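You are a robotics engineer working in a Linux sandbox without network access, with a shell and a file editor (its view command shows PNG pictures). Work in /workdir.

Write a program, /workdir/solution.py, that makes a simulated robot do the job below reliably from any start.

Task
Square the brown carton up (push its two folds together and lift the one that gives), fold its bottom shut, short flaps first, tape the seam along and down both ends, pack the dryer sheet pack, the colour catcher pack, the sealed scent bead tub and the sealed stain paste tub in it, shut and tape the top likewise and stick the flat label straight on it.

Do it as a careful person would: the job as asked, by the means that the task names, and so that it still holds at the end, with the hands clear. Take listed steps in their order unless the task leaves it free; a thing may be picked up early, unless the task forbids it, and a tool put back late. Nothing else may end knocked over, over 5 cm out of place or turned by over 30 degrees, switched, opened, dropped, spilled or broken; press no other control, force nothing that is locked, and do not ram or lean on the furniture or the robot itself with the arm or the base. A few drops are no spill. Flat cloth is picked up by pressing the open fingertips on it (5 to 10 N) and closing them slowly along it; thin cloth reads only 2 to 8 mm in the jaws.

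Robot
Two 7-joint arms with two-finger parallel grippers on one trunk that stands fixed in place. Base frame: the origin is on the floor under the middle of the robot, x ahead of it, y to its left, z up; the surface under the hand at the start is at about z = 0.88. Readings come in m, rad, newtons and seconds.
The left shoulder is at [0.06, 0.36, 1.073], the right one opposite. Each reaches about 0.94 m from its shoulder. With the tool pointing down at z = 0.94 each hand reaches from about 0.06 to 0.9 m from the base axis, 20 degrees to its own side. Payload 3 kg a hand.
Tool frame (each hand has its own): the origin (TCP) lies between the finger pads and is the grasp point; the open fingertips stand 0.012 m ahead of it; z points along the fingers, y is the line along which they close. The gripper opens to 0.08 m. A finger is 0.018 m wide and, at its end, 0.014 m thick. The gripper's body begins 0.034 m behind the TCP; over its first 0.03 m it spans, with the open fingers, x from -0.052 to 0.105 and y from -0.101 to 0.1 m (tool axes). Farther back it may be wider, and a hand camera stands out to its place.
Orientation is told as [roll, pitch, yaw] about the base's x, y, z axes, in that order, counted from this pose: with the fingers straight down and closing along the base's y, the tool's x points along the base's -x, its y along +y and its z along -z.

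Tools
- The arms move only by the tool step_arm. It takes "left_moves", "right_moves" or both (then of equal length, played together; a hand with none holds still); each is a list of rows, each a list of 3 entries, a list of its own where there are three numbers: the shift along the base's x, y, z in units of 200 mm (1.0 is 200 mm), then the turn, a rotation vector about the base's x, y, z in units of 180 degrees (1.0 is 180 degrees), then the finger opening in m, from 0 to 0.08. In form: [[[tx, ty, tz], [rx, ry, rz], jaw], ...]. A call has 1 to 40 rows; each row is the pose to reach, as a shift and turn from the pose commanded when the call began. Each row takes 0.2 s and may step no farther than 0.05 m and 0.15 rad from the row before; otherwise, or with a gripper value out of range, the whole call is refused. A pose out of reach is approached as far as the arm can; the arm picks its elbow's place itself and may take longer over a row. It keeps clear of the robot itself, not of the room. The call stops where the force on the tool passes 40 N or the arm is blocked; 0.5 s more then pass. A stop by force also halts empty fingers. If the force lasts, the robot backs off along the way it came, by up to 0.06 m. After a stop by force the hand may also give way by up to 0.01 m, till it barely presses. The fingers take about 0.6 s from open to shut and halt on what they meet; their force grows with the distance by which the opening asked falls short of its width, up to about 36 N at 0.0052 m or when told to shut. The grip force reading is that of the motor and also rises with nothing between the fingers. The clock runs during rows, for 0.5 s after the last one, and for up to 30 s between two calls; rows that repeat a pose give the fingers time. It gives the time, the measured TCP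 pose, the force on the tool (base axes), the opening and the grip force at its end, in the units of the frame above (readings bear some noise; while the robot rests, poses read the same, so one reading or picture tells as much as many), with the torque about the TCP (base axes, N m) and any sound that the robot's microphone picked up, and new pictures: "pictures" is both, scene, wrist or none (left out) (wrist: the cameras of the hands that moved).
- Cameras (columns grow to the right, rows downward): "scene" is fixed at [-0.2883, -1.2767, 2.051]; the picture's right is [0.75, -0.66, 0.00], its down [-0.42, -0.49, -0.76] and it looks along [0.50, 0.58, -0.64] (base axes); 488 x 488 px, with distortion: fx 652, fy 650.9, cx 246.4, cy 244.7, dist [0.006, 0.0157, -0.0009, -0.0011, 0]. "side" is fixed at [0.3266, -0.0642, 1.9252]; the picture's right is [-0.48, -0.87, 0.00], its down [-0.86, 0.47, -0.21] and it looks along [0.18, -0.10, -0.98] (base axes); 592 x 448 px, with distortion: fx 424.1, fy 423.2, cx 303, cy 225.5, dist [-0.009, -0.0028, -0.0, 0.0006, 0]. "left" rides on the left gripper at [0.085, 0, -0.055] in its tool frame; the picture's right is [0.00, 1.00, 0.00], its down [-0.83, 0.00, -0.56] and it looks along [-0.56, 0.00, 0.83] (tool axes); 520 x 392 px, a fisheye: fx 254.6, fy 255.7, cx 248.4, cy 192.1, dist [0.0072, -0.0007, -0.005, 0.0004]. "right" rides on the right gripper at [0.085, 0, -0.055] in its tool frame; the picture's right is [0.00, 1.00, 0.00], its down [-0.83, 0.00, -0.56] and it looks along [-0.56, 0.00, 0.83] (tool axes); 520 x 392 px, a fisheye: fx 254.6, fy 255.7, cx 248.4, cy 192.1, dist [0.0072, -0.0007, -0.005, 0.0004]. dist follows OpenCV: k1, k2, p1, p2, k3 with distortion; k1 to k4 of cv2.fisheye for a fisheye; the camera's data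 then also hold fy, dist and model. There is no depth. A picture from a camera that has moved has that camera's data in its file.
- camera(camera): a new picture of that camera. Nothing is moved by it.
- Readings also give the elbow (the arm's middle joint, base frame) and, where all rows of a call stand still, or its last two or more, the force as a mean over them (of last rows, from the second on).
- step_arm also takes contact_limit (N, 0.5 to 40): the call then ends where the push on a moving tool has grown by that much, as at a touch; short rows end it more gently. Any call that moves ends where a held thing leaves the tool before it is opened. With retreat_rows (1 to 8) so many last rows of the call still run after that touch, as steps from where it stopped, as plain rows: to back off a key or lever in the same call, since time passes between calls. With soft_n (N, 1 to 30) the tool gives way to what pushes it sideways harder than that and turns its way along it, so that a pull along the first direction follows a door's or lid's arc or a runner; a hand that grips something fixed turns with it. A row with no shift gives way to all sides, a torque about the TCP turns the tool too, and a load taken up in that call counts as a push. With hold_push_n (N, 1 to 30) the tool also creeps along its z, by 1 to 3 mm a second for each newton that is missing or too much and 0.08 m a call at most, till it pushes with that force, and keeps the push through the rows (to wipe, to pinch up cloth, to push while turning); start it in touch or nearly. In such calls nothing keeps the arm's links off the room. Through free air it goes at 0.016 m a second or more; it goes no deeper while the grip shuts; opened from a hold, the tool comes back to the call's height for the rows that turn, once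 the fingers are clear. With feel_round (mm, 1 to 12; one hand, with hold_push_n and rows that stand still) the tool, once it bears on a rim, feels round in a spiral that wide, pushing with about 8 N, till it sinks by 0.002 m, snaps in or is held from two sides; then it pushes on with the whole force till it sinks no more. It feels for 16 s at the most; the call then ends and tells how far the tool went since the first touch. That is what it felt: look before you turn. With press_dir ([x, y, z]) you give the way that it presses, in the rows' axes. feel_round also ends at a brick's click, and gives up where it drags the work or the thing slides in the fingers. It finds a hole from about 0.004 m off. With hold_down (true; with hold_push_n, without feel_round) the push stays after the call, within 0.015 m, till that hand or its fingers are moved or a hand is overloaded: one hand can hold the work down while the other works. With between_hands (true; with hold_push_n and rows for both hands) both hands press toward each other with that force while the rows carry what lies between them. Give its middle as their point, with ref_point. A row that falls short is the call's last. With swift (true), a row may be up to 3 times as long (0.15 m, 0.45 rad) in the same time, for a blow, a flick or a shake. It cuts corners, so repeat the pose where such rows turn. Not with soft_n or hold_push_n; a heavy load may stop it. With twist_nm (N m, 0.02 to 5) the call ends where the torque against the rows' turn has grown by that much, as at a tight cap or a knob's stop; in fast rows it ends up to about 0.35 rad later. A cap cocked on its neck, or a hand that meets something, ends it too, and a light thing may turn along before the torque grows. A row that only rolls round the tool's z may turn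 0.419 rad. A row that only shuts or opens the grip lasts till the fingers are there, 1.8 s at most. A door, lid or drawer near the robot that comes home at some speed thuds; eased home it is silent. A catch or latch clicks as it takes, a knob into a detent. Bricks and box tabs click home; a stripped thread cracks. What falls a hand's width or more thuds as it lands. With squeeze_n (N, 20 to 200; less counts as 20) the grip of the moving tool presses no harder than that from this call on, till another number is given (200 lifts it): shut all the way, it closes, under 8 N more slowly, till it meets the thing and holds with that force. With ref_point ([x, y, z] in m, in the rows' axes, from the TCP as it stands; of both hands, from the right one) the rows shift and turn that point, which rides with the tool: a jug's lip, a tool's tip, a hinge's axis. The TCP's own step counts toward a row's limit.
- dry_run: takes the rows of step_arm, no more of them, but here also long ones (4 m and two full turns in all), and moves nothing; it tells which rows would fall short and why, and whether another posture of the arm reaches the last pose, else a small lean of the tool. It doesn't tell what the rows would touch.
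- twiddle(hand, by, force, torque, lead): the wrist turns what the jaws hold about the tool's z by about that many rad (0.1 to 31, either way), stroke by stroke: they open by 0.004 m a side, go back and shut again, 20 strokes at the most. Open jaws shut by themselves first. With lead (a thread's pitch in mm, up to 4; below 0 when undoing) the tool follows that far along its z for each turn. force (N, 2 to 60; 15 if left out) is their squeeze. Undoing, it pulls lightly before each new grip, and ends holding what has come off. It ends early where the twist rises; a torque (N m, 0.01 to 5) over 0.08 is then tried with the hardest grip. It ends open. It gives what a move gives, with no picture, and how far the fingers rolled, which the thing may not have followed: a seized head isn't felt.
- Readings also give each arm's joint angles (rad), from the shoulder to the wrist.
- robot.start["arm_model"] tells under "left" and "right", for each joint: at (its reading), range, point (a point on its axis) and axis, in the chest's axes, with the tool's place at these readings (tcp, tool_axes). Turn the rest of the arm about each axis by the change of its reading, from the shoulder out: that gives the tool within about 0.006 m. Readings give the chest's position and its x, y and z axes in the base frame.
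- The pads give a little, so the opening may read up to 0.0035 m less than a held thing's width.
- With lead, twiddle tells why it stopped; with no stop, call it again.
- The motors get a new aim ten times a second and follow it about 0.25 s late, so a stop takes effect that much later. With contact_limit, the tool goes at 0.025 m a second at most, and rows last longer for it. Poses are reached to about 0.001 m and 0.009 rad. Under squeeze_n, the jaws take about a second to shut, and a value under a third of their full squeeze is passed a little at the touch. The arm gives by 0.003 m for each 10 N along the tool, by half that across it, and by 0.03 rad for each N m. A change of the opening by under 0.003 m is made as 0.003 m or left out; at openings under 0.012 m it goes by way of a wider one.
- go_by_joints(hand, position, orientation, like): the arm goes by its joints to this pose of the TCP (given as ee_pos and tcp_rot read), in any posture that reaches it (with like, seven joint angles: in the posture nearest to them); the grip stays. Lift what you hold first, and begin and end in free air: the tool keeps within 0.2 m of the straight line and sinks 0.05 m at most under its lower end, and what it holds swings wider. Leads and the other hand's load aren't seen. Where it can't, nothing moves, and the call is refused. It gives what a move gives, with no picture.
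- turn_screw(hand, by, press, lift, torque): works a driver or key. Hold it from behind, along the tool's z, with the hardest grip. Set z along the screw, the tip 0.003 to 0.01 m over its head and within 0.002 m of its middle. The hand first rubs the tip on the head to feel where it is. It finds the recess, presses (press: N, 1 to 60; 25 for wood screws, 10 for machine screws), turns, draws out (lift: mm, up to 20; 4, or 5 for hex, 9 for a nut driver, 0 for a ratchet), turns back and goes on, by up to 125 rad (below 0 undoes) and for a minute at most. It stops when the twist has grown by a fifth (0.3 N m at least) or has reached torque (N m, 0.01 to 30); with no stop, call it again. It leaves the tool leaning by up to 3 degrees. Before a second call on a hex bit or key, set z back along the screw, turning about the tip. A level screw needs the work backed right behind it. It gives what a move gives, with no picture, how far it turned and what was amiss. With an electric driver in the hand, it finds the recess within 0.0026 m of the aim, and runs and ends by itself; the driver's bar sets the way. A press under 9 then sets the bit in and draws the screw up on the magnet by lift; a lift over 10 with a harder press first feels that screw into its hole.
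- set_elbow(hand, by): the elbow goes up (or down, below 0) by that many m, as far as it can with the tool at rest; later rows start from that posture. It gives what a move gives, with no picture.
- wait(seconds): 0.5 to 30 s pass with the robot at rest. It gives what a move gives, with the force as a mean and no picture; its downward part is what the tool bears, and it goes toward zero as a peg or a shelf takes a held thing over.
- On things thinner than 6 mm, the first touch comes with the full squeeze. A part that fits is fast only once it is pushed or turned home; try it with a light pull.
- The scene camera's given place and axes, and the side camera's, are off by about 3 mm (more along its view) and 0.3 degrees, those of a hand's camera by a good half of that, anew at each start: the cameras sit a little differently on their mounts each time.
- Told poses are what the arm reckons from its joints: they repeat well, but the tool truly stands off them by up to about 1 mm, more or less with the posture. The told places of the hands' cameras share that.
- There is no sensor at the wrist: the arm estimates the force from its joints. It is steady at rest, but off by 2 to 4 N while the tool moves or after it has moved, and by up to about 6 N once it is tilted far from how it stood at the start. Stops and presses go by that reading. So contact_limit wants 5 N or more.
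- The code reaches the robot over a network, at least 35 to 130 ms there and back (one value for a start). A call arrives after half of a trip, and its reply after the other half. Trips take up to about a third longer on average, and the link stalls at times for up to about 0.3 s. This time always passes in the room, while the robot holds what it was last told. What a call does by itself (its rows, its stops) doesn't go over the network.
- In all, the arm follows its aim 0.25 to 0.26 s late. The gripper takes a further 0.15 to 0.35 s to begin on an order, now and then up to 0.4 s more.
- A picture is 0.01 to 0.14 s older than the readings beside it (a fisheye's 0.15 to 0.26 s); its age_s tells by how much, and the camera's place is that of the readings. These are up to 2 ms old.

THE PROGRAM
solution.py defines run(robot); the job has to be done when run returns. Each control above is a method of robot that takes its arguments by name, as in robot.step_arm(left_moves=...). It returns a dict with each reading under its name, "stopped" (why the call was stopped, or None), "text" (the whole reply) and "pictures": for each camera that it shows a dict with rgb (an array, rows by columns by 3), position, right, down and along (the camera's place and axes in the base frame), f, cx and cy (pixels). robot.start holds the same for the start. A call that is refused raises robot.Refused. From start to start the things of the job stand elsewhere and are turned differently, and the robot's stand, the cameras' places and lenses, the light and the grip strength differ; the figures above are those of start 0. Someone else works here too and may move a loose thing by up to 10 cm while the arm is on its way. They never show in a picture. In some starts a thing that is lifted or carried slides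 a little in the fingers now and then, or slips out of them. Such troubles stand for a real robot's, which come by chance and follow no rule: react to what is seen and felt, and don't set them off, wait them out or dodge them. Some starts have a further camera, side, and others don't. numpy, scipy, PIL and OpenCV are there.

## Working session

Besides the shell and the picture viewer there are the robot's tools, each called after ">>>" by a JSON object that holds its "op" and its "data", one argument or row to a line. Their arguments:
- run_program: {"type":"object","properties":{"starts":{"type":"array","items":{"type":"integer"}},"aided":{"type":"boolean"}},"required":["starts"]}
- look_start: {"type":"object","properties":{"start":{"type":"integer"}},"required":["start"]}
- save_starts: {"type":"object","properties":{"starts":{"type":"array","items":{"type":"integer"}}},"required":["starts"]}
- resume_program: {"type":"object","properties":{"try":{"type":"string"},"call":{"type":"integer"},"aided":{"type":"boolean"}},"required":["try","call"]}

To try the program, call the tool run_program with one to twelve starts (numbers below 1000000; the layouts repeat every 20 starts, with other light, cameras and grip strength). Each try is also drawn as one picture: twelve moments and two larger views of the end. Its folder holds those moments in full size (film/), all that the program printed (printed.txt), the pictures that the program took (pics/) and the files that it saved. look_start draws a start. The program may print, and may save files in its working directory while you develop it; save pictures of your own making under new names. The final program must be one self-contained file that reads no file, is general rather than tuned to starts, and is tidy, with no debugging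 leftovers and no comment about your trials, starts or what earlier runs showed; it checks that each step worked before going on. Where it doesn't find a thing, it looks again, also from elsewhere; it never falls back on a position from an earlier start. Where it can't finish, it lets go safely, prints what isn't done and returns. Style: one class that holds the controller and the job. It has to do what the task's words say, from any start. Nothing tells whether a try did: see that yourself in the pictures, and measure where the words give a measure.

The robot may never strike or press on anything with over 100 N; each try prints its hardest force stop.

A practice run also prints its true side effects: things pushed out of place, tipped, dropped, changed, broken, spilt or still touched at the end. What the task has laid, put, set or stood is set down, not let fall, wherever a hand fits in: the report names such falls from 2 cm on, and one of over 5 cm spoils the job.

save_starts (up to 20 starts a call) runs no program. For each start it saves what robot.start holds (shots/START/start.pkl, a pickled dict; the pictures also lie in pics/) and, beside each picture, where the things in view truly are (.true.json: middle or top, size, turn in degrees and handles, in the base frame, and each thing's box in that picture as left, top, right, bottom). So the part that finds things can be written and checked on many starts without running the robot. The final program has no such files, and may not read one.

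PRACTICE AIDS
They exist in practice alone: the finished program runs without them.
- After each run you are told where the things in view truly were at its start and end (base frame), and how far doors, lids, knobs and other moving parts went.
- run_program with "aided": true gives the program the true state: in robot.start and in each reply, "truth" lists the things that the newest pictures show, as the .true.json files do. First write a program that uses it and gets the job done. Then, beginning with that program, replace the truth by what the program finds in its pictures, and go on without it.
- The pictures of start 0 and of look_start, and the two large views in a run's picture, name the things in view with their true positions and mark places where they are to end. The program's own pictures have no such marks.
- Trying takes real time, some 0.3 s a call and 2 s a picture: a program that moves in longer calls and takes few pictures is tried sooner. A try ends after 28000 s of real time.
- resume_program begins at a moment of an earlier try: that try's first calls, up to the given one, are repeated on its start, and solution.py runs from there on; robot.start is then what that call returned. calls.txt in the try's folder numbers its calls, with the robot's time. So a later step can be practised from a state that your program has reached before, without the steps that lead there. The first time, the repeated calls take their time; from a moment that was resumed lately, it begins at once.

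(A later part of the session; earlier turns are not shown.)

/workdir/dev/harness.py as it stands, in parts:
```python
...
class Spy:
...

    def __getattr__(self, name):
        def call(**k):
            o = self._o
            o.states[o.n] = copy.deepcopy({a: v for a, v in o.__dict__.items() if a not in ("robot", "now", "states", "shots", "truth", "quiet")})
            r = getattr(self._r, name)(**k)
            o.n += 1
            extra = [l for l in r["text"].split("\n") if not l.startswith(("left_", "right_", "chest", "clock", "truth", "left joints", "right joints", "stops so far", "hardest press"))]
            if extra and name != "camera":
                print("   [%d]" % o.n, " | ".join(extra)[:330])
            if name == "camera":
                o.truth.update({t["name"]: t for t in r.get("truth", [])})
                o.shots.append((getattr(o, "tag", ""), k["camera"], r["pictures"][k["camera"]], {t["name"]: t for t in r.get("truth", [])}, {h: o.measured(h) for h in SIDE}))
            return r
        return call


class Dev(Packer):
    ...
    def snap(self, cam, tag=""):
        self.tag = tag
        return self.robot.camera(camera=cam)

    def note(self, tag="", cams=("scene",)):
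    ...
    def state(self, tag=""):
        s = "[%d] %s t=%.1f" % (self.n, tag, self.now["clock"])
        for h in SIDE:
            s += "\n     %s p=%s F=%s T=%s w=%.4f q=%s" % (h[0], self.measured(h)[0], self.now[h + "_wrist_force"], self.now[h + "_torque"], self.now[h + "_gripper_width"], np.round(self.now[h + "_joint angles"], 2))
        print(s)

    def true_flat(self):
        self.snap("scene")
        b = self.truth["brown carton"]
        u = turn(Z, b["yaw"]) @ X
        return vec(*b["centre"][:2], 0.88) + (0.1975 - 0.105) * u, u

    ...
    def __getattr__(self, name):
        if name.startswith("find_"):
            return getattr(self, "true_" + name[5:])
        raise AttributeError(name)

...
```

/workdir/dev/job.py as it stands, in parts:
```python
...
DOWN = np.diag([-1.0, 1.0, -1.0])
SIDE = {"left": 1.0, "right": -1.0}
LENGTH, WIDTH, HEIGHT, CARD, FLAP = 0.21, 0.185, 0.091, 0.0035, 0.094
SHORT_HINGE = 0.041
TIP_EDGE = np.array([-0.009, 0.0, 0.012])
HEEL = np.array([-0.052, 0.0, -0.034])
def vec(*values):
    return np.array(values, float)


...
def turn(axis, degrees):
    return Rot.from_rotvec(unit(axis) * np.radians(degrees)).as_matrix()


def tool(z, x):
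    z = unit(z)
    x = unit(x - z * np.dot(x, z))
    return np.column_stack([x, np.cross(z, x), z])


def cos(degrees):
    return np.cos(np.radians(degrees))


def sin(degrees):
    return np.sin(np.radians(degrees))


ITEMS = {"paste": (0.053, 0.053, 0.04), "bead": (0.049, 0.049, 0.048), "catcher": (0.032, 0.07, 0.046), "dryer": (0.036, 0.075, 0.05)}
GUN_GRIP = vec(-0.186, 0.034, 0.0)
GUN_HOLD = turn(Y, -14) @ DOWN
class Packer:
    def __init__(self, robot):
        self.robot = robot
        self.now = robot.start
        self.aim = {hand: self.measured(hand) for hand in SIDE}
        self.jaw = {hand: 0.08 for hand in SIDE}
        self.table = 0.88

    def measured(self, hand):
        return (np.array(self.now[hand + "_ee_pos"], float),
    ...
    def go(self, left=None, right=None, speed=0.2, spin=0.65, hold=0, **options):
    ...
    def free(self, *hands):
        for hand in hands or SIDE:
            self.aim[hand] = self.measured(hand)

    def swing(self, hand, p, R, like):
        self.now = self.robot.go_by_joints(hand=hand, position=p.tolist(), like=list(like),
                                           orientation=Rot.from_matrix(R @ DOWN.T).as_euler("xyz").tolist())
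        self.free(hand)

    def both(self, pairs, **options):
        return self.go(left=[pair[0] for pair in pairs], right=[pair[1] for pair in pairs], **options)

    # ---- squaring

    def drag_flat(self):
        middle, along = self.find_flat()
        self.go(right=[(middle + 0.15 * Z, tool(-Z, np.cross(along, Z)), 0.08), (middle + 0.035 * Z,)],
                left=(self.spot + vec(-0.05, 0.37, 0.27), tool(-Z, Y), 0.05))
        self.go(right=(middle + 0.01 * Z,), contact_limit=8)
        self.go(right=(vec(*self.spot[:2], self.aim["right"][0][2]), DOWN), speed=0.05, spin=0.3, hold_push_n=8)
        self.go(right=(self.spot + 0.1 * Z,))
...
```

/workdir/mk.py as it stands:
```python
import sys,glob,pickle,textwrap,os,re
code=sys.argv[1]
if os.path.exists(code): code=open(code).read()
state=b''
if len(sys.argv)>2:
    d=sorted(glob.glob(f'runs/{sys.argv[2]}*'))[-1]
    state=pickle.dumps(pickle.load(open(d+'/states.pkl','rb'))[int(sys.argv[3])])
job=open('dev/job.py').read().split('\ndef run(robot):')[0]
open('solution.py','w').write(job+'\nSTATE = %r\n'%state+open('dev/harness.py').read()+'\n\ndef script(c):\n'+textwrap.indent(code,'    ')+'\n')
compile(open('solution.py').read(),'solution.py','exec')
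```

View /workdir/v/a.png

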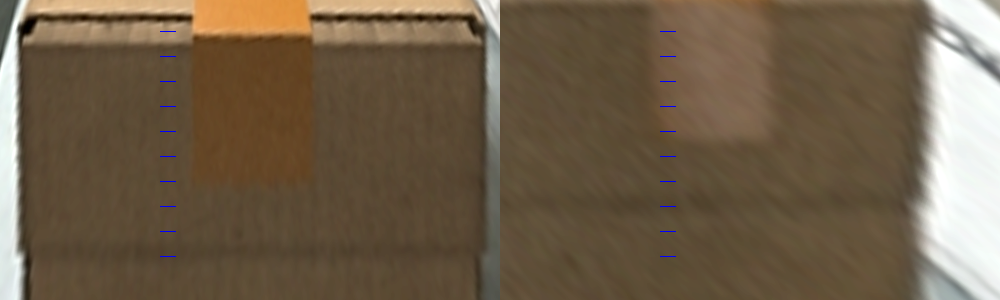

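>>> {"op": "resume_program", "data": {
  "try": "050_start11",
  "call": 342,
  "aided": true
}}

```text
start 11: the program ran to its end; ended at 561 s after 26 calls; force stops 0; side effects: welcome tape is still touched; welcome back top is still touched; welcome front top is still touched; picture: runs/056_start11/film.png
truly, at the start (base frame, m): brown carton middle [0.553, -0.233, 0.882], turned -89.0 degrees; dryer sheet pack middle [0.52, 0.075, 0.917], turned -90.0 degrees; brown carton inside top [0.513, -0.234, 0.976], turned -89.0 degrees; colour catcher pack middle [0.52, -0.035, 0.915], turned -90.0 degrees; sealed scent bead tub middle [0.44, 0.075, 0.916], turned -90.0 degrees; sealed stain paste tub middle [0.44, -0.035, 0.912], turned -90.0 degrees; flat label middle [0.64, 0.02, 0.967], turned -90.0 degrees; label feeder middle [0.666, 0.02, 0.929], turned -90.0 degrees; supplies work board middle [0.565, 0.02, 0.886], turned -90.0 degrees; brown carton back bottom flap middle [0.464, -0.42, 0.892], turned to 0.0 degrees (shut 90.0, open 0.0); brown carton back wall middle [0.557, -0.418, 0.892], turned to 178.0 degrees (shut 90.0, open 0.0); brown carton right bottom flap middle [0.469, -0.433, 0.885], turned to -0.0 degrees (shut 90.0, open 0.0); brown carton right wall middle [0.557, -0.431, 0.885], turned to 2.0 degrees (shut 90.0, open 0.0); brown carton back top flap middle [0.65, -0.416, 0.892], turned to 0.0 degrees (shut 90.0, open 0.0); brown carton right top flap middle [0.646, -0.429, 0.885], turned to -0.0 degrees (shut 90.0, open 0.0); brown carton front bottom flap middle [0.46, -0.235, 0.882], turned to 0.0 degrees (shut 90.0, open 0.0)
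truly, at the end (base frame, m): brown carton middle [0.431, -0.344, 0.927], turned 110.0 degrees; flat label middle [0.64, 0.02, 0.967], turned -90.0 degrees; brown carton right top flap middle [0.499, -0.255, 0.969], turned to 90.0 degrees (shut 90.0, open 0.0); brown carton back top flap middle [0.564, -0.295, 0.973], turned to 90.2 degrees (shut 90.0, open 0.0); brown carton front top flap middle [0.475, -0.328, 0.973], turned to 90.2 degrees (shut 90.0, open 0.0); red tape gun middle [0.6, -0.538, 1.036], turned 110.0 degrees; brown carton left top flap middle [0.54, -0.367, 0.969], turned to 90.0 degrees (shut 90.0, open 0.0); brown carton right wall middle [0.483, -0.211, 0.927], turned to 89.8 degrees (shut 90.0, open 0.0); brown carton back wall middle [0.608, -0.279, 0.927], turned to 90.2 degrees (shut 90.0, open 0.0); brown carton back bottom flap middle [0.564, -0.295, 0.882], turned to 90.0 degrees (shut 90.0, open 0.0); brown carton left bottom flap middle [0.54, -0.367, 0.885], turned to 89.8 degrees (shut 90.0, open 0.0); brown carton left wall middle [0.557, -0.411, 0.927], turned to 89.8 degrees (shut 90.0, open 0.0); tape gun work board middle [0.556, -0.68, 0.886], turned -86.0 degrees; carton leaflet middle [0.806, -0.316, 1.013], turned -90.0 degrees; supplies work board middle [0.565, 0.02, 0.886], turned -90.0 degrees; label feeder middle [0.666, 0.02, 0.929], turned -90.0 degrees
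truly, parts that move: brown carton back bottom flap turns from 90 (shut) to 0 (open) degrees: 0 at the start, 0 to 90 on the way, 90 at the end; brown carton back wall turns from 90 (shut) to 0 (open) degrees: 178 at the start, 90.2 to 178 on the way, 90.2 at the end; brown carton right bottom flap turns from 90 (shut) to 0 (open) degrees: -0 at the start, -0 to -0 on the way, -0 at the end; brown carton right wall turns from 90 (shut) to 0 (open) degrees: 2 at the start, 2 to 89.8 on the way, 89.8 at the end; brown carton back top flap turns from 90 (shut) to 0 (open) degrees: 0 at the start, 0 to 90.2 on the way, 90.2 at the end; brown carton right top flap turns from 90 (shut) to 0 (open) degrees: -0 at the start, -0 to 90 on the way, 90 at the end; brown carton front bottom flap turns from 90 (shut) to 0 (open) degrees: 0 at the start, 0 to 0 on the way, 0 at the end; brown carton front top flap turns from 90 (shut) to 0 (open) degrees: 90.2 at the start, 90.2 to 90.2 on the way, 90.2 at the end
   [344] heard: rip
-0.046 [ 1.8 -9.4 -3.2]
-0.042 [ 2.3 -9.3 -3.9]
   [346] heard: snap, rip
-0.038 [ 1.  -8.8 -3.5]
-0.034 [ 1.  -9.4 -2.8]
   [348] heard: rip
-0.03 [ 1.  -8.5 -3.8]
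-0.026 [ 2.5 -7.4 -2.1]
-0.022 [ 1.9 -7.2 -2.5]
   [351] heard: snap
   [352] heard: rip, snap, rip
-0.042 [  2.6 -10.8  -1.9]
   [353] heard: snap, rip
-0.038 [ 1.7 -6.7 -3.5]
-0.034 [ 2.3 -7.8 -4.1]
   [355] heard: rip
-0.03 [ 1.8 -8.  -3.6]
-0.026 [ 3.  -7.2 -2.1]
-0.022 [ 0.3 -8.9 -3. ]
   [358] heard: snap
   [359] heard: rip
-0.038 [ 2.7 -8.6 -0.7]
-0.034 [ 0.5 -9.  -2.2]
   [361] heard: rip
-0.03 [ 0.3 -6.  -3.3]
-0.026 [ 2.1 -7.7 -1.7]
-0.022 [ 2.3 -8.6 -3.1]
   [364] heard: snap
   [365] heard: rip
-0.034 [ 2.3 -8.6 -1.8]
-0.03 [ 2.5 -9.4 -1. ]
-0.026 [ 4.8 -7.7 -4. ]
-0.022 [ 1.6 -9.  -3.6]
```

```bash
cd /workdir; python3 - <<'E'
import pickle,numpy as np
for i in range(20):
    s=pickle.load(open(f'shots/{i}/start.pkl','rb'))
    print(i,np.round(s['left_ee_pos'],2),np.round(s['right_ee_pos'],2),np.round(s['left_joint angles'],1),list(s['pictures']))
E
```

```text
0 [0.48 0.08 1.18] [ 0.47 -0.37  1.22] [-0.3 -0.3  0.8  2.   0.2  1.4  0.4] ['scene', 'right', 'left', 'side']
1 [0.61 0.09 1.16] [ 0.61 -0.34  1.14] [ 0.4  0.2  0.1  1.6 -0.   1.3  0.5] ['scene', 'right', 'left', 'side']
2 [0.53 0.06 1.21] [ 0.55 -0.44  1.16] [ 0.5 -0.   0.1  1.7  0.   1.4  0.6] ['scene', 'right', 'left', 'side']
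3 [0.57 0.28 1.16] [ 0.47 -0.22  1.24] [ 0.1 -0.1  0.1  2.   0.   1.3  0.1] ['scene', 'right', 'left', 'side']
4 [0.56 0.11 1.22] [ 0.54 -0.33  1.18] [0.4 0.  0.1 1.7 0.  1.4 0.5] ['scene', 'right', 'left', 'side']
5 [0.67 0.15 1.15] [ 0.52 -0.32  1.18] [ 0.2  0.3  0.1  1.5 -0.   1.4  0.3] ['scene', 'right', 'left', 'side']
6 [0.59 0.27 1.16] [ 0.61 -0.24  1.16] [ 0.1 -0.1  0.1  1.9  0.   1.3  0.2] ['scene', 'right', 'left', 'side']
7 [0.46 0.25 1.15] [ 0.54 -0.15  1.14] [ 0.1 -0.4  0.1  2.3  0.1  1.3  0.2] ['scene', 'right', 'left', 'side']
8 [0.58 0.23 1.23] [ 0.59 -0.16  1.21] [ 0.2 -0.1  0.1  1.7  0.   1.5  0.2] ['scene', 'right', 'left', 'side']
9 [0.52 0.32 1.16] [ 0.51 -0.2   1.24] [ 0.  -0.3  0.1  2.2  0.   1.3  0.1] ['scene', 'right', 'left', 'side']
10 [0.59 0.14 1.15] [ 0.51 -0.37  1.2 ] [ 0.3  0.   0.1  1.8 -0.   1.3  0.4] ['scene', 'right', 'left', 'side']
11 [0.53 0.06 1.19] [ 0.49 -0.43  1.22] [ 0.5 -0.   0.1  1.8  0.   1.4  0.6] ['scene', 'right', 'left', 'side']
12 [0.54 0.23 1.17] [ 0.61 -0.18  1.15] [ 0.2 -0.2  0.1  2.   0.   1.3  0.3] ['scene', 'right', 'left', 'side']
13 [0.58 0.19 1.22] [ 0.54 -0.28  1.22] [ 0.2 -0.   0.1  1.7  0.   1.4  0.3] ['scene', 'right', 'left', 'side']
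14 [0.5  0.28 1.18] [ 0.49 -0.16  1.15] [ 0.1 -0.4  0.1  2.2  0.   1.3  0.1] ['scene', 'right', 'left', 'side']
15 [0.63 0.23 1.24] [ 0.63 -0.29  1.17] [ 0.1  0.1  0.1  1.5 -0.   1.5  0.2] ['scene', 'right', 'left', 'side']
16 [0.65 0.19 1.15] [ 0.44 -0.28  1.13] [ 0.2  0.2  0.1  1.7 -0.   1.3  0.3] ['scene', 'right', 'left', 'side']
17 [0.54 0.28 1.16] [ 0.65 -0.15  1.15] [ 0.1 -0.2  0.1  2.1  0.   1.3  0.2] ['scene', 'right', 'left', 'side']
18 [0.54 0.31 1.15] [ 0.56 -0.24  1.18] [ 0.  -0.2  0.1  2.1  0.   1.3  0.1] ['scene', 'right', 'left', 'side']
19 [0.48 0.23 1.16] [ 0.57 -0.25  1.16] [ 0.1 -0.4  0.1  2.3  0.1  1.3  0.3] ['scene', 'right', 'left', 'side']
```

```bash
cd /workdir && cp dev/job.py dev/job_056.py && python3 - <<'E'
s=open('dev/job.py').read()
head=s[:s.index('    # ---- squaring')]
head=head.replace("        self.table = 0.88\n","        self.table = 0.88\n        self.yaw = 0.0\n")
body='''    def rest_pose(self, hand):
        if hand == "left":
            return self.spot + vec(-0.03, 0.26, 0.32), turn(X, 40) @ tool(-Y, Z), 0.08
        return self.spot + vec(-0.09, -0.17, 0.33), turn(Z, 50) @ turn(Y, -15) @ DOWN, 0.08

    def stand_back(self, *hands):
        self.go(**{hand: self.rest_pose(hand) for hand in hands or SIDE})

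    # ---- squaring

    def drag_flat(self):
        self.stand_back()
        middle, along = self.find_flat()
        self.go(right=[(middle + 0.15 * Z, tool(-Z, np.cross(along, Z)), 0.08), (middle + 0.035 * Z,)])
        middle, along = self.find_flat()
        self.go(right=(middle + 0.035 * Z, tool(-Z, np.cross(along, Z))))
        self.go(right=(middle + 0.01 * Z,), contact_limit=8)
        self.go(right=(vec(*self.spot[:2], self.aim["right"][0][2]), DOWN), speed=0.05, spin=0.3, hold_push_n=8)
        self.go(right=(self.spot + 0.1 * Z,))
        self.free()
        self.go(right=(self.spot + vec(-0.02, -0.15, 0.25), DOWN), left=(self.spot + vec(-0.04, 0.17, 0.25), DOWN))

    def fold_poses(self, fold, angle, press, shift=0.0, tilt=-8.0, cover=0.0045, lean=0.0, up=0.0):
        corner = fold - shift * Y
        R = turn(X, -tilt) @ tool(-Z, Y)
        height = 0.002 + 0.012 * cos(tilt) + 0.009 * abs(sin(tilt))

        def wall(z):
            return CARD * sin(angle) - max(0.0, z - CARD * (1 + cos(angle))) * cos(angle) / sin(angle)

        stop = max(wall(height + p[2]) - p[1] for p in (R @ TIP_EDGE, R @ vec(-0.009, 0, 0.007), R @ HEEL))
        edge = corner + vec(0, -LENGTH - WIDTH * cos(angle) - CARD * sin(angle),
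                            CARD + WIDTH * sin(angle) - CARD * cos(angle))
        slope = min(lean, 90 - angle)
        tip = edge + cover * vec(0, sin(slope), -cos(slope))
        R2 = turn(X, lean) @ tool(-Z, Y)
        return ((corner + vec(0, stop - press / 2, height + up), R, 0.05),
                (tip - R2 @ vec(0.009, 0, 0.012) + vec(0, press / 2, up), R2, 0.05))

    def square_up(self):
        middle, along = self.find_flat()
        fold = middle + (LENGTH + WIDTH) / 2 * Y

        def arc(*steps, **options):
            self.both([self.fold_poses(fold, *step) for step in steps], **options)
            self.note("arc %s" % (steps[-1],), ())

        arc((2, -0.016, 0, -8, 0.0045, 0, 0.12), (2, -0.016, 0, -8, 0.0045, 0, 0.02))
        self.state()
        arc((2, -0.016), (2, 0.016), (7, 0.017, 0.002), (14, 0.016, 0.006), speed=0.03)
        self.note("cracked")
        arc((20, 0.009, 0.03), (28, 0.007, 0.08), (36, 0.006, 0.125), (40, 0.005, 0.13, 8), speed=0.06)
        arc((50, 0.004, 0.13, 20), (60, 0.004, 0.13, 24), (68, 0.003, 0.13, 24, 0.0045, 8), speed=0.06)
        arc((76, 0.001, 0.13, 24, 0.006, 14), (82, 0.0, 0.13, 24, 0.015, 14), (88, 0.0, 0.13, 24, 0.035, 8), speed=0.05)
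        self.go(right=(None,), hold=8, hold_push_n=12)
        self.note("pinned")
        corner = fold - 0.13 * Y

        def on_top(hand, angle, up):
            along = 0.04 if hand == "left" else LENGTH - 0.015
            return (corner + vec(0, -along - WIDTH * cos(angle), 2 * CARD + WIDTH * sin(angle) + 0.013 + up),
                    turn(X, -12 * SIDE[hand]) @ tool(-Z, Y))

        p = self.aim["left"][0]
        self.go(left=[(p + vec(0, 0.01, 0.03),), (p + vec(0, 0.015, 0.23),), on_top("left", 88, 0.025)])
        self.go(left=on_top("left", 88, -0.005), speed=0.03)
        self.note("on top")
        p = self.aim["right"][0]
        self.go(right=[(p + vec(0, -0.008, 0.015),), (p + vec(0, -0.008, 0.07),)], speed=0.1)
        self.free("right")
        self.go(right=[on_top("right", 88, 0.015), on_top("right", 88, -0.005)], speed=0.04)
        p = self.aim["left"][0]
        self.go(left=[(p + 0.03 * Z,), (p + vec(0, 0.17, 0.08),), (self.rest_pose("left")[0], DOWN), self.rest_pose("left")])
        self.go(right=[on_top("right", a, -0.004) for a in range(90, 131, 4)], speed=0.06)
        self.now = self.robot.wait(seconds=25)
        self.note("overbent")
        self.go(right=[on_top("right", a, -0.004) for a in range(128, 87, -4)], speed=0.06)
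        self.go(right=on_top("right", 88, 0.03), speed=0.04)
        self.go(right=[on_top("right", 88, 0.08), self.rest_pose("right")])

    # ---- turning the carton over

    def squeeze_poses(self, axis, roll, tilt, gap):
        R = turn(Y, roll) @ turn(X, -tilt) @ tool(Y, Z)
        right = axis - (LENGTH / 2 + CARD + gap + 0.009 * abs(sin(tilt))) * Y - R @ vec(0, 0, 0.012)
        pivot = turn(Z, 12) @ turn(X, 30) @ tool(-Y, Z)
        left = axis + (LENGTH / 2 + CARD + gap) * Y - pivot @ vec(0.009, 0.014 * np.sign(-pivot[1, 1]), 0.012)
        return (left, pivot, 0.0), (right, R, 0.07)

    def roll_over(self, centre, half, grip, goal, rolls, tilts, lift):
        """half: half sizes (x, z) at the start; grip: axis from the centre."""
        def squeeze(k, gap, up):
            angle = k * (rolls[1] - rolls[0])
            c = centre + k * (goal - centre)
            c[2] = self.table + up + half[0] * abs(sin(angle)) + half[1] * abs(cos(angle))
            return self.squeeze_poses(c + turn(Y, angle) @ grip, rolls[0] + angle, tilts[0] + k * (tilts[1] - tilts[0]), gap)

        self.go(right=(vec(centre[0] - 0.02, centre[1] - 0.2, self.table + 0.3), DOWN))
        self.both([squeeze(0, 0.04, 0.12), squeeze(0, 0.03, 0)])
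        self.state()
        self.both([squeeze(0, -0.005, 0)], speed=0.03, hold=2)
        self.note("squeezed", ())
        self.both([squeeze(0, -0.005, lift)], speed=0.04)
        self.both([squeeze(k, -0.005, lift) for k in np.linspace(0, 1, 19)[1:]], speed=0.12, spin=0.5)
        self.note("turned")
        self.both([squeeze(1, -0.005, 0.0), squeeze(1, 0.01, 0.0)], speed=0.03)
        self.both([squeeze(1, 0.03, 0.03), squeeze(1, 0.05, 0.15)])
        self.stand_back()

    def stand_up(self):
        centre = self.find_lying()
        self.roll_over(centre, (HEIGHT / 2 + FLAP, WIDTH / 2 + CARD), 0.028 * Z, self.spot, (-90, 0), (0, 0), 0.012)
        self.centre = vec(*self.spot[:2], self.table + HEIGHT / 2 + FLAP)

    # ---- folding

    def short_pose(self, hand, angle, away=0.0, jaw=0.08, up=0.0):
        s = SIDE[hand]
        lever = 0.032
        point = vec(-0.034, s * (LENGTH / 2 + CARD / 2 - lever * sin(angle) + CARD / 2 * cos(angle) + away),
                    SHORT_HINGE + lever * cos(angle) + CARD / 2 * sin(angle) + up)
        R = turn(Y, 35) @ turn(X, s * 18 * angle / 92) @ tool(-s * Y, Z)
        return self.at_carton(point - R @ (TIP_EDGE - s * (jaw / 2 + 0.014) * Y), R, jaw)

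    def at_carton(self, p, R, jaw=0.08):
        return self.centre + turn(Z, self.yaw) @ p, turn(Z, self.yaw) @ R, jaw

    def far_pose(self, angle, up=0.0):
        lever = 0.072
        point = vec(WIDTH / 2 + CARD / 2 - lever * sin(angle) + CARD / 2 * cos(angle), -0.02,
                    HEIGHT / 2 + lever * cos(angle) + CARD / 2 * sin(angle) + up)
        R = turn(Y, 25) @ DOWN
        return self.at_carton(point - R @ vec(0.009, 0, 0.012) + 0.018 * max(0.0, sin(angle - 65)) * Z, R)

    def near_pose(self, angle, up=0.0, out=0.0):
        lever, jaw = 0.076, 0.035
        point = vec(-(WIDTH / 2 + CARD / 2 - lever * sin(angle) + CARD / 2 * cos(angle)), LENGTH / 2 - 0.02 + out,
                    HEIGHT / 2 + lever * cos(angle) + CARD / 2 * sin(angle) + up)
        R = turn(X, 25) @ tool(-Y, Z)
        return self.at_carton(point - R @ TIP_EDGE + jaw / 2 * X, R, jaw)

    def fold_flaps(self):
        self.find_carton("open")
        self.both([[self.short_pose(h, 0, away, up=up) for h in SIDE] for away, up in ((0.06, 0.08), (0.03, 0))])
        self.state()
        self.both([[self.short_pose(h, a) for h in SIDE] for a in (0, 15, 30, 45, 60, 70, 80, 90, 95)], speed=0.03)
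        self.note("short")
        self.both([[self.short_pose(h, 95, jaw=jaw) for h in SIDE] for jaw in np.linspace(0.076, 0.04, 10)])
        self.note("pinch", ("scene", "right"))
        self.go(right=[self.short_pose("right", 95, jaw=0.04, up=0.005), self.short_pose("right", 95, 0.06, 0.04, 0.005)], speed=0.05)
        self.go(right=[(self.aim["right"][0] + vec(0, -0.01, 0.15),), self.far_pose(-10, 0.06), self.far_pose(-10)])
        self.go(right=[self.far_pose(a) for a in (0, 10, 20, 30, 40, 50, 60, 70, 80, 92)], speed=0.05)
        self.note("far")
        self.go(left=[self.short_pose("left", 95, jaw=0.06, up=0.005), self.short_pose("left", 95, 0.06, 0.06, 0.005)], speed=0.05)
        self.go(left=[self.near_pose(10, out=0.05), self.near_pose(10)])
        self.go(left=[self.near_pose(a) for a in (20, 30, 40, 50, 60, 70, 80, 90, 94)], speed=0.05)
        self.note("near")
        self.go(right=self.far_pose(90, 0.08), left=self.near_pose(90, 0.08), speed=0.1)
        self.stand_back()

    # ---- taping

    def on_lid(self, across, along, up):
        return self.centre + turn(Z, self.yaw) @ vec(across, along, HEIGHT / 2 + CARD / 2 + up)

    def take_gun(self):
        self.go(right=(self.spot + vec(-0.02, -0.35, 0.26), turn(Y, 10) @ DOWN))
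        roller, G = self.find_gun()
        p, R = roller + G @ GUN_GRIP, G @ GUN_HOLD
        self.go(right=[(p + 0.12 * Z, R, 0.08), (p + 0.06 * Z,)])
        roller, G = self.find_gun()
        p, R = self.gun_home = roller + G @ GUN_GRIP, G @ GUN_HOLD
        self.go(right=(p + 0.04 * Z, R, 0.06))
        self.go(right=(p,), speed=0.06, hold=1)
        self.go(right=(None, None, 0.0), hold=2)
        self.go(right=(p + 0.03 * Z,), speed=0.06)
        self.go(right=(p + 0.25 * Z,))

    def return_gun(self):
        p, R = self.gun_home
        self.go(right=[(p + 0.25 * Z, R), (p + 0.02 * Z,)])
        self.go(right=(p,), speed=0.03, hold=1)
        self.go(right=(None, None, 0.06), hold=1)
        self.go(right=[(p + 0.2 * Z,), self.rest_pose("right")])

    def gun_pose(self, along, up, lean):
        G = turn(Z, self.yaw) @ turn(X, -lean) @ np.column_stack([-Z, -Y, -X])
        return self.on_lid(0, along, up) + G @ GUN_GRIP, G @ GUN_HOLD

    def hold_pose(self, up):
        R = turn(Z, 5) @ turn(X, 48) @ tool(-Y, Z)
        return self.on_lid(0, 0.03, up) - R @ TIP_EDGE, R, 0.08

    def slide(self, goal, yaw):
        def pose(centre, yaw, up):
            return centre + (HEIGHT / 2 + CARD / 2 + 0.012 + up) * Z, turn(Z, yaw) @ tool(-Z, -Y), 0.08

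        goal = vec(*goal[:2], self.centre[2])
        by = yaw - self.yaw
        self.go(right=pose(self.centre, self.yaw, 0.075))
        self.go(right=pose(self.centre, self.yaw, -0.005), speed=0.05)
        self.note("pressed", ())
        rounds = max(1, round(abs(by) / 20))
        self.go(right=[pose(self.centre + t * (goal - self.centre) + 0.015 * (turn(Z, 360 * rounds * t) @ X - X),
                            self.yaw + t * by, -0.005)
                       for t in np.linspace(0, 1, 10 * rounds + 1)[1:]], speed=0.1)
        self.go(right=pose(goal, self.yaw + by, 0.08), speed=0.06)
        self.stand_back("right")
        self.centre, self.yaw = goal, (yaw + 90) % 180 - 90

    def tape_end(self, shape):
        self.find_carton(shape)
        self.take_gun()
        self.go(left=self.hold_pose(0.08))
        self.go(left=self.hold_pose(-0.01), speed=0.04)
        self.find_carton("held", "left")
        self.go(right=[self.gun_pose(-0.17, 0.03, -35), self.gun_pose(-0.135, -0.056, -35)])
        self.note("by wall", ("scene", "left", "right"))
        self.state()
        self.go(right=[self.gun_pose(*p) for p in ((-0.114, -0.056, -35), (-0.114, -0.002, -35))], speed=0.03)
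        self.note("wall", ())
        self.go(right=[self.gun_pose(*p) for p in ((-0.119, 0.004, -35), (-0.116, 0.012, -35), (-0.108, 0.015, -30),
                                                   (-0.098, 0.013, -20), (-0.094, 0.011, -10), (-0.045, 0.010, -10))], speed=0.03)
        self.note("lid", ("left",))
        self.go(left=[self.hold_pose(0.04), self.rest_pose("left")])
        self.go(right=self.gun_pose(0.035, 0.010, -10), speed=0.05)
        self.note("top", ())
        self.state()
        self.go(right=[self.gun_pose(0.02, 0.13, -15), self.gun_pose(-0.17, 0.08, -35)], speed=0.15)
        self.return_gun()

    def tape_seam(self):
        spot = self.spot + vec(np.clip(0.53 - self.spot[0], 0.0, 0.05), 0.01, 0)
        self.find_carton("ajar")
        self.slide(spot, 20)
        self.tape_end("ajar")
        self.find_carton("shut")
        self.slide(spot, -160)
        self.tape_end("shut")

    def turn_upright(self):
        self.find_carton("shut")
        self.slide(self.spot, 0)
        self.find_carton("shut")
        half = (HEIGHT + FLAP + CARD / 2) / 2
        middle = vec(*self.centre[:2], self.table + half)
        self.roll_over(middle, (WIDTH / 2 + CARD, half), self.centre - middle - 0.024 * Z, self.spot, (-180, 0), (-10, 14), 0.03)
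        self.centre = vec(*self.spot[:2], self.table + HEIGHT / 2 + CARD / 2)

    # ---- packing

    def spread_pose(self, hand, angle, lever=0.07, up=0.0):
        s = SIDE[hand]
        R = turn(X, s * 52) @ tool(-s * Y, Z)
        return self.at_carton(vec(0, s * (LENGTH / 2 + lever * sin(angle)), SHORT_HINGE + lever * cos(angle) + up) - R @ TIP_EDGE, R)

    def spread_flaps(self):
        self.find_carton("open")
        self.both([[self.spread_pose(h, -25, up=up) for h in SIDE] for up in (0.06, 0)])
        self.both([[self.spread_pose(h, a) for h in SIDE] for a in (-10, 0, 15, 30, 45, 60, 70, 80, 90, 100, 110, 120)], speed=0.05)
        self.now = self.robot.wait(seconds=10)
        self.both([[self.spread_pose(h, a) for h in SIDE] for a in (100, 80, 60, 40)], speed=0.08)
        self.both([[self.spread_pose(h, 40, up=0.08) for h in SIDE]])
        self.stand_back()
        self.find_carton("spread")

    def raise_flaps(self):
        def under(hand, angle, lever=0.072, up=0.0):
            p, R, jaw = self.spread_pose(hand, angle, lever, up)
            return p - R @ vec(0.018 + CARD, 0, 0), R, jaw

        self.stand_back()
        self.find_carton("spread")
        self.both([[under(h, 90, 0.105, up) for h in SIDE] for up in (0.17, 0)])
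        self.both([[under(h, a) for h in SIDE] for a in (90, 80, 70, 60, 50, 40, 30, 15, 0, -10, -18)], speed=0.04)
        self.now = self.robot.wait(seconds=5)
        self.both([[under(h, a) for h in SIDE] for a in (0, 20, 40)], speed=0.06)
        self.both([[under(h, 40, up=0.1) for h in SIDE]])
        self.stand_back()

    def pack_item(self, name, slot):
        middle, yaw = self.find_item(name)
        width, length, height = ITEMS[name]
        goal = self.centre + turn(Z, self.yaw) @ vec(*slot, 0)
        hand = min(SIDE, key=lambda h: max(np.linalg.norm((p - vec(0.06, 0.36 * SIDE[h], 0))[:2]) for p in (middle, goal)))
        other = "left" if hand == "right" else "right"
        s = SIDE[hand]
        self.go(**{other: (vec(0.4, self.spot[1] + (0.72 if other == "left" else -0.3), 1.2), DOWN)})
        flat = length > width
        grip = max(height - 0.006, 0.045 * flat)
        high = self.table + 0.2
        self.go(**{hand: (vec(*middle[:2], high + 0.04), turn(Z, yaw - 90 * s if flat else -60 * s) @ DOWN, 0.08)})
        for up in (0.06, 0.03):
            middle, yaw = self.find_item(name, hand)
            R = turn(Z, yaw - 90 * s if flat else -60 * s) @ DOWN
            p = middle + (grip - height / 2) * Z
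            self.go(**{hand: (p + up * Z, R)})
        R2 = turn(Z, self.yaw) @ turn(X, 8 * np.sign(slot[1])) @ turn(Y, 0 if flat else 5) @ turn(Z, 0 if flat else 180) @ DOWN
        self.go(**{hand: (p, None, width + 0.022)}, speed=0.05, hold=1)
        self.go(**{hand: (None, None, 0.0)}, hold=2, squeeze_n=20)
        self.note("%s gripped %.4f" % (hand, self.now[hand + "_gripper_width"]), ())
        goal[2] = self.table + max(2 * CARD + grip + 0.004, 0.05)
        inward = turn(Z, self.yaw) @ vec(-0.01 * np.sign(slot[0]), 0, 0)
        self.go(**{hand: [(vec(*p[:2], high),), (vec(*goal[:2], high) + inward, R2)]})
        self.note("carried", (hand,))
        self.go(**{hand: [(goal + inward + 0.08 * Z,), (goal + 0.055 * Z,), (goal + 0.03 * Z,)]})
        self.go(**{hand: (goal,)}, speed=0.04, hold=1)
        self.note("set", ())
        self.go(**{hand: (None, None, width + 0.012)}, hold=2)
        self.go(**{hand: [(goal + 0.03 * Z,), (vec(*goal[:2], high) + inward,), (vec(*goal[:2], high + 0.06), R, 0.08)]}, squeeze_n=200)
        self.note("packed", (hand,))

    def pack(self):
        for name, slot in (("paste", (-0.037, -0.036)), ("bead", (-0.037, 0.038)), ("catcher", (0.036, -0.03)), ("dryer", (0.036, 0.03))):
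            self.pack_item(name, slot)

    # ---- label

    def stick_label(self):
        self.find_carton("shut")
        R = turn(Y, 35) @ tool(X, Y)
        self.swing("left", self.spot + vec(0.04, 0.34, 0.24), R, [0.4, 0.1, 0.2, 2.3, -1.6, 0.55, 0.4])
        self.state()
        p = self.find_label() + vec(-0.053, 0, 0.013)
        self.go(left=[(p + vec(-0.05, 0, 0.03), R, 0.04), (p + vec(-0.03, 0, -0.004),)])
        self.go(left=(p + vec(0, 0, -0.004),), speed=0.03)
        self.go(left=[(p, None, 0.015), (p, None, 0.015), (p, None, 0.0)], hold=3)
        self.note("pinched", ("left",))
        self.go(left=(p + vec(-0.002, 0, 0.05),), speed=0.03)
        self.go(left=(p + 0.15 * Z,), speed=0.08)
        R = turn(Z, self.yaw - 90) @ R
        presser = turn(Z, self.yaw) @ turn(X, 20) @ tool(-Z, -Y)
        self.go(left=(self.on_lid(0.047, 0.021, 0.13), R), right=(self.on_lid(0.047, -0.14, 0.16), presser))
        self.go(left=(self.on_lid(0.047, 0.021, 0.095),))
        self.find_carton("shut", "right")
        self.go(left=[(self.on_lid(0.047, along, up),) for along, up in ((0.021, 0.075), (0.035, 0.055), (0.043, 0.04), (0.047, 0.025))], speed=0.04)
        self.go(right=(self.on_lid(0.047, -0.045, 0.03), presser, 0.04))
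        self.go(right=(self.on_lid(0.047, -0.045, 0.011),), speed=0.03, hold=3)
        self.go(left=(self.on_lid(0.047, 0.047, 0.027), R, 0.012), hold=3)
        self.go(left=[(self.on_lid(0.047, 0.057, 0.031),), (self.on_lid(0.047, 0.078, 0.036),)], speed=0.02)
        self.go(left=(self.on_lid(0.047, 0.2, 0.15),))
        for along in np.linspace(-0.026, 0.05, 5):
            self.go(right=[(self.aim["right"][0] + 0.011 * Z,), (self.on_lid(0.047, along, 0.022),), (self.on_lid(0.047, along, 0.011),)], speed=0.04, hold=3)
        self.go(right=[(self.aim["right"][0] + 0.05 * Z,), self.rest_pose("right")])
        self.find_carton("shut", "right")
        self.find_label()

    def run(self):
        for step in (self.drag_flat, self.square_up, self.stand_up, self.fold_flaps, self.tape_seam, self.turn_upright, self.spread_flaps,
                     self.pack, self.raise_flaps, self.fold_flaps, self.tape_seam, self.stick_label):
            print("==", step.__name__, self.n)
            step()
'''
open('dev/job.py','w').write(head+body)
h=open('dev/harness.py').read()
a=h.index('    def true_flat'); b=h.index('    def __getattr__(self, name):\n        if name.startswith("find_")')
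h=h[:a]+'''    def views(self, tag, hands=()):
        self.note(tag, tuple(hands or SIDE))

    def true_flat(self):
        self.views("flat")
        b = self.truth["brown carton"]
        u = turn(Z, b["yaw"]) @ X
        return vec(*b["centre"][:2], 0.88) + (0.1975 - 0.105) * u, u

    def true_lying(self):
        self.views("lying")
        b = self.truth["brown carton"]
        return vec(*b["centre"][:2], 0.88 + WIDTH / 2 + CARD)

    def true_carton(self, shape="", *hands):
        self.truth.pop("brown carton", None)
        self.views(shape, hands)
        if "brown carton" not in self.truth:
            self.snap("scene")
        b = self.truth["brown carton"]
        yaw = b["yaw"] + 90
        self.yaw += (yaw - self.yaw + 90) % 180 - 90
        self.centre = vec(*b["centre"]) + turn(Z, b["yaw"]) @ Y * (WIDTH + CARD) / 2 * np.sign(b["centre"][2] - 0.97)
        assert b["tilt"] > 85

    def true_item(self, name, cam="scene"):
        self.snap(cam, name)
        t = [t for k, t in self.truth.items() if name in k][0]
        print("   ", name, t["centre"], t["yaw"], t["tilt"])
        return vec(*t["centre"]), t["yaw"] % 180 - 90

    def true_label(self):
        self.snap("left", "label")
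        t = self.truth["flat label"]
        print("    label", t["centre"], t["yaw"], turn(Z, -self.yaw) @ (t["centre"] - self.on_lid(0, 0, 0)))
        return vec(*t["centre"])

    def true_gun(self):
        self.snap("right", "gun")
        g = self.truth["red tape gun"]
        print("    gun", g["centre"], g["yaw"], g["tilt"])
        G = turn(Z, g["yaw"])
        return np.array(g["centre"]) - G @ vec(-0.1405, 0.0515, 0), G

'''+h[b:]
open('dev/harness.py','w').write(h)
E
python3 mk.py "c.run()
print('.'*3000)"
```

```text
(no output)
```

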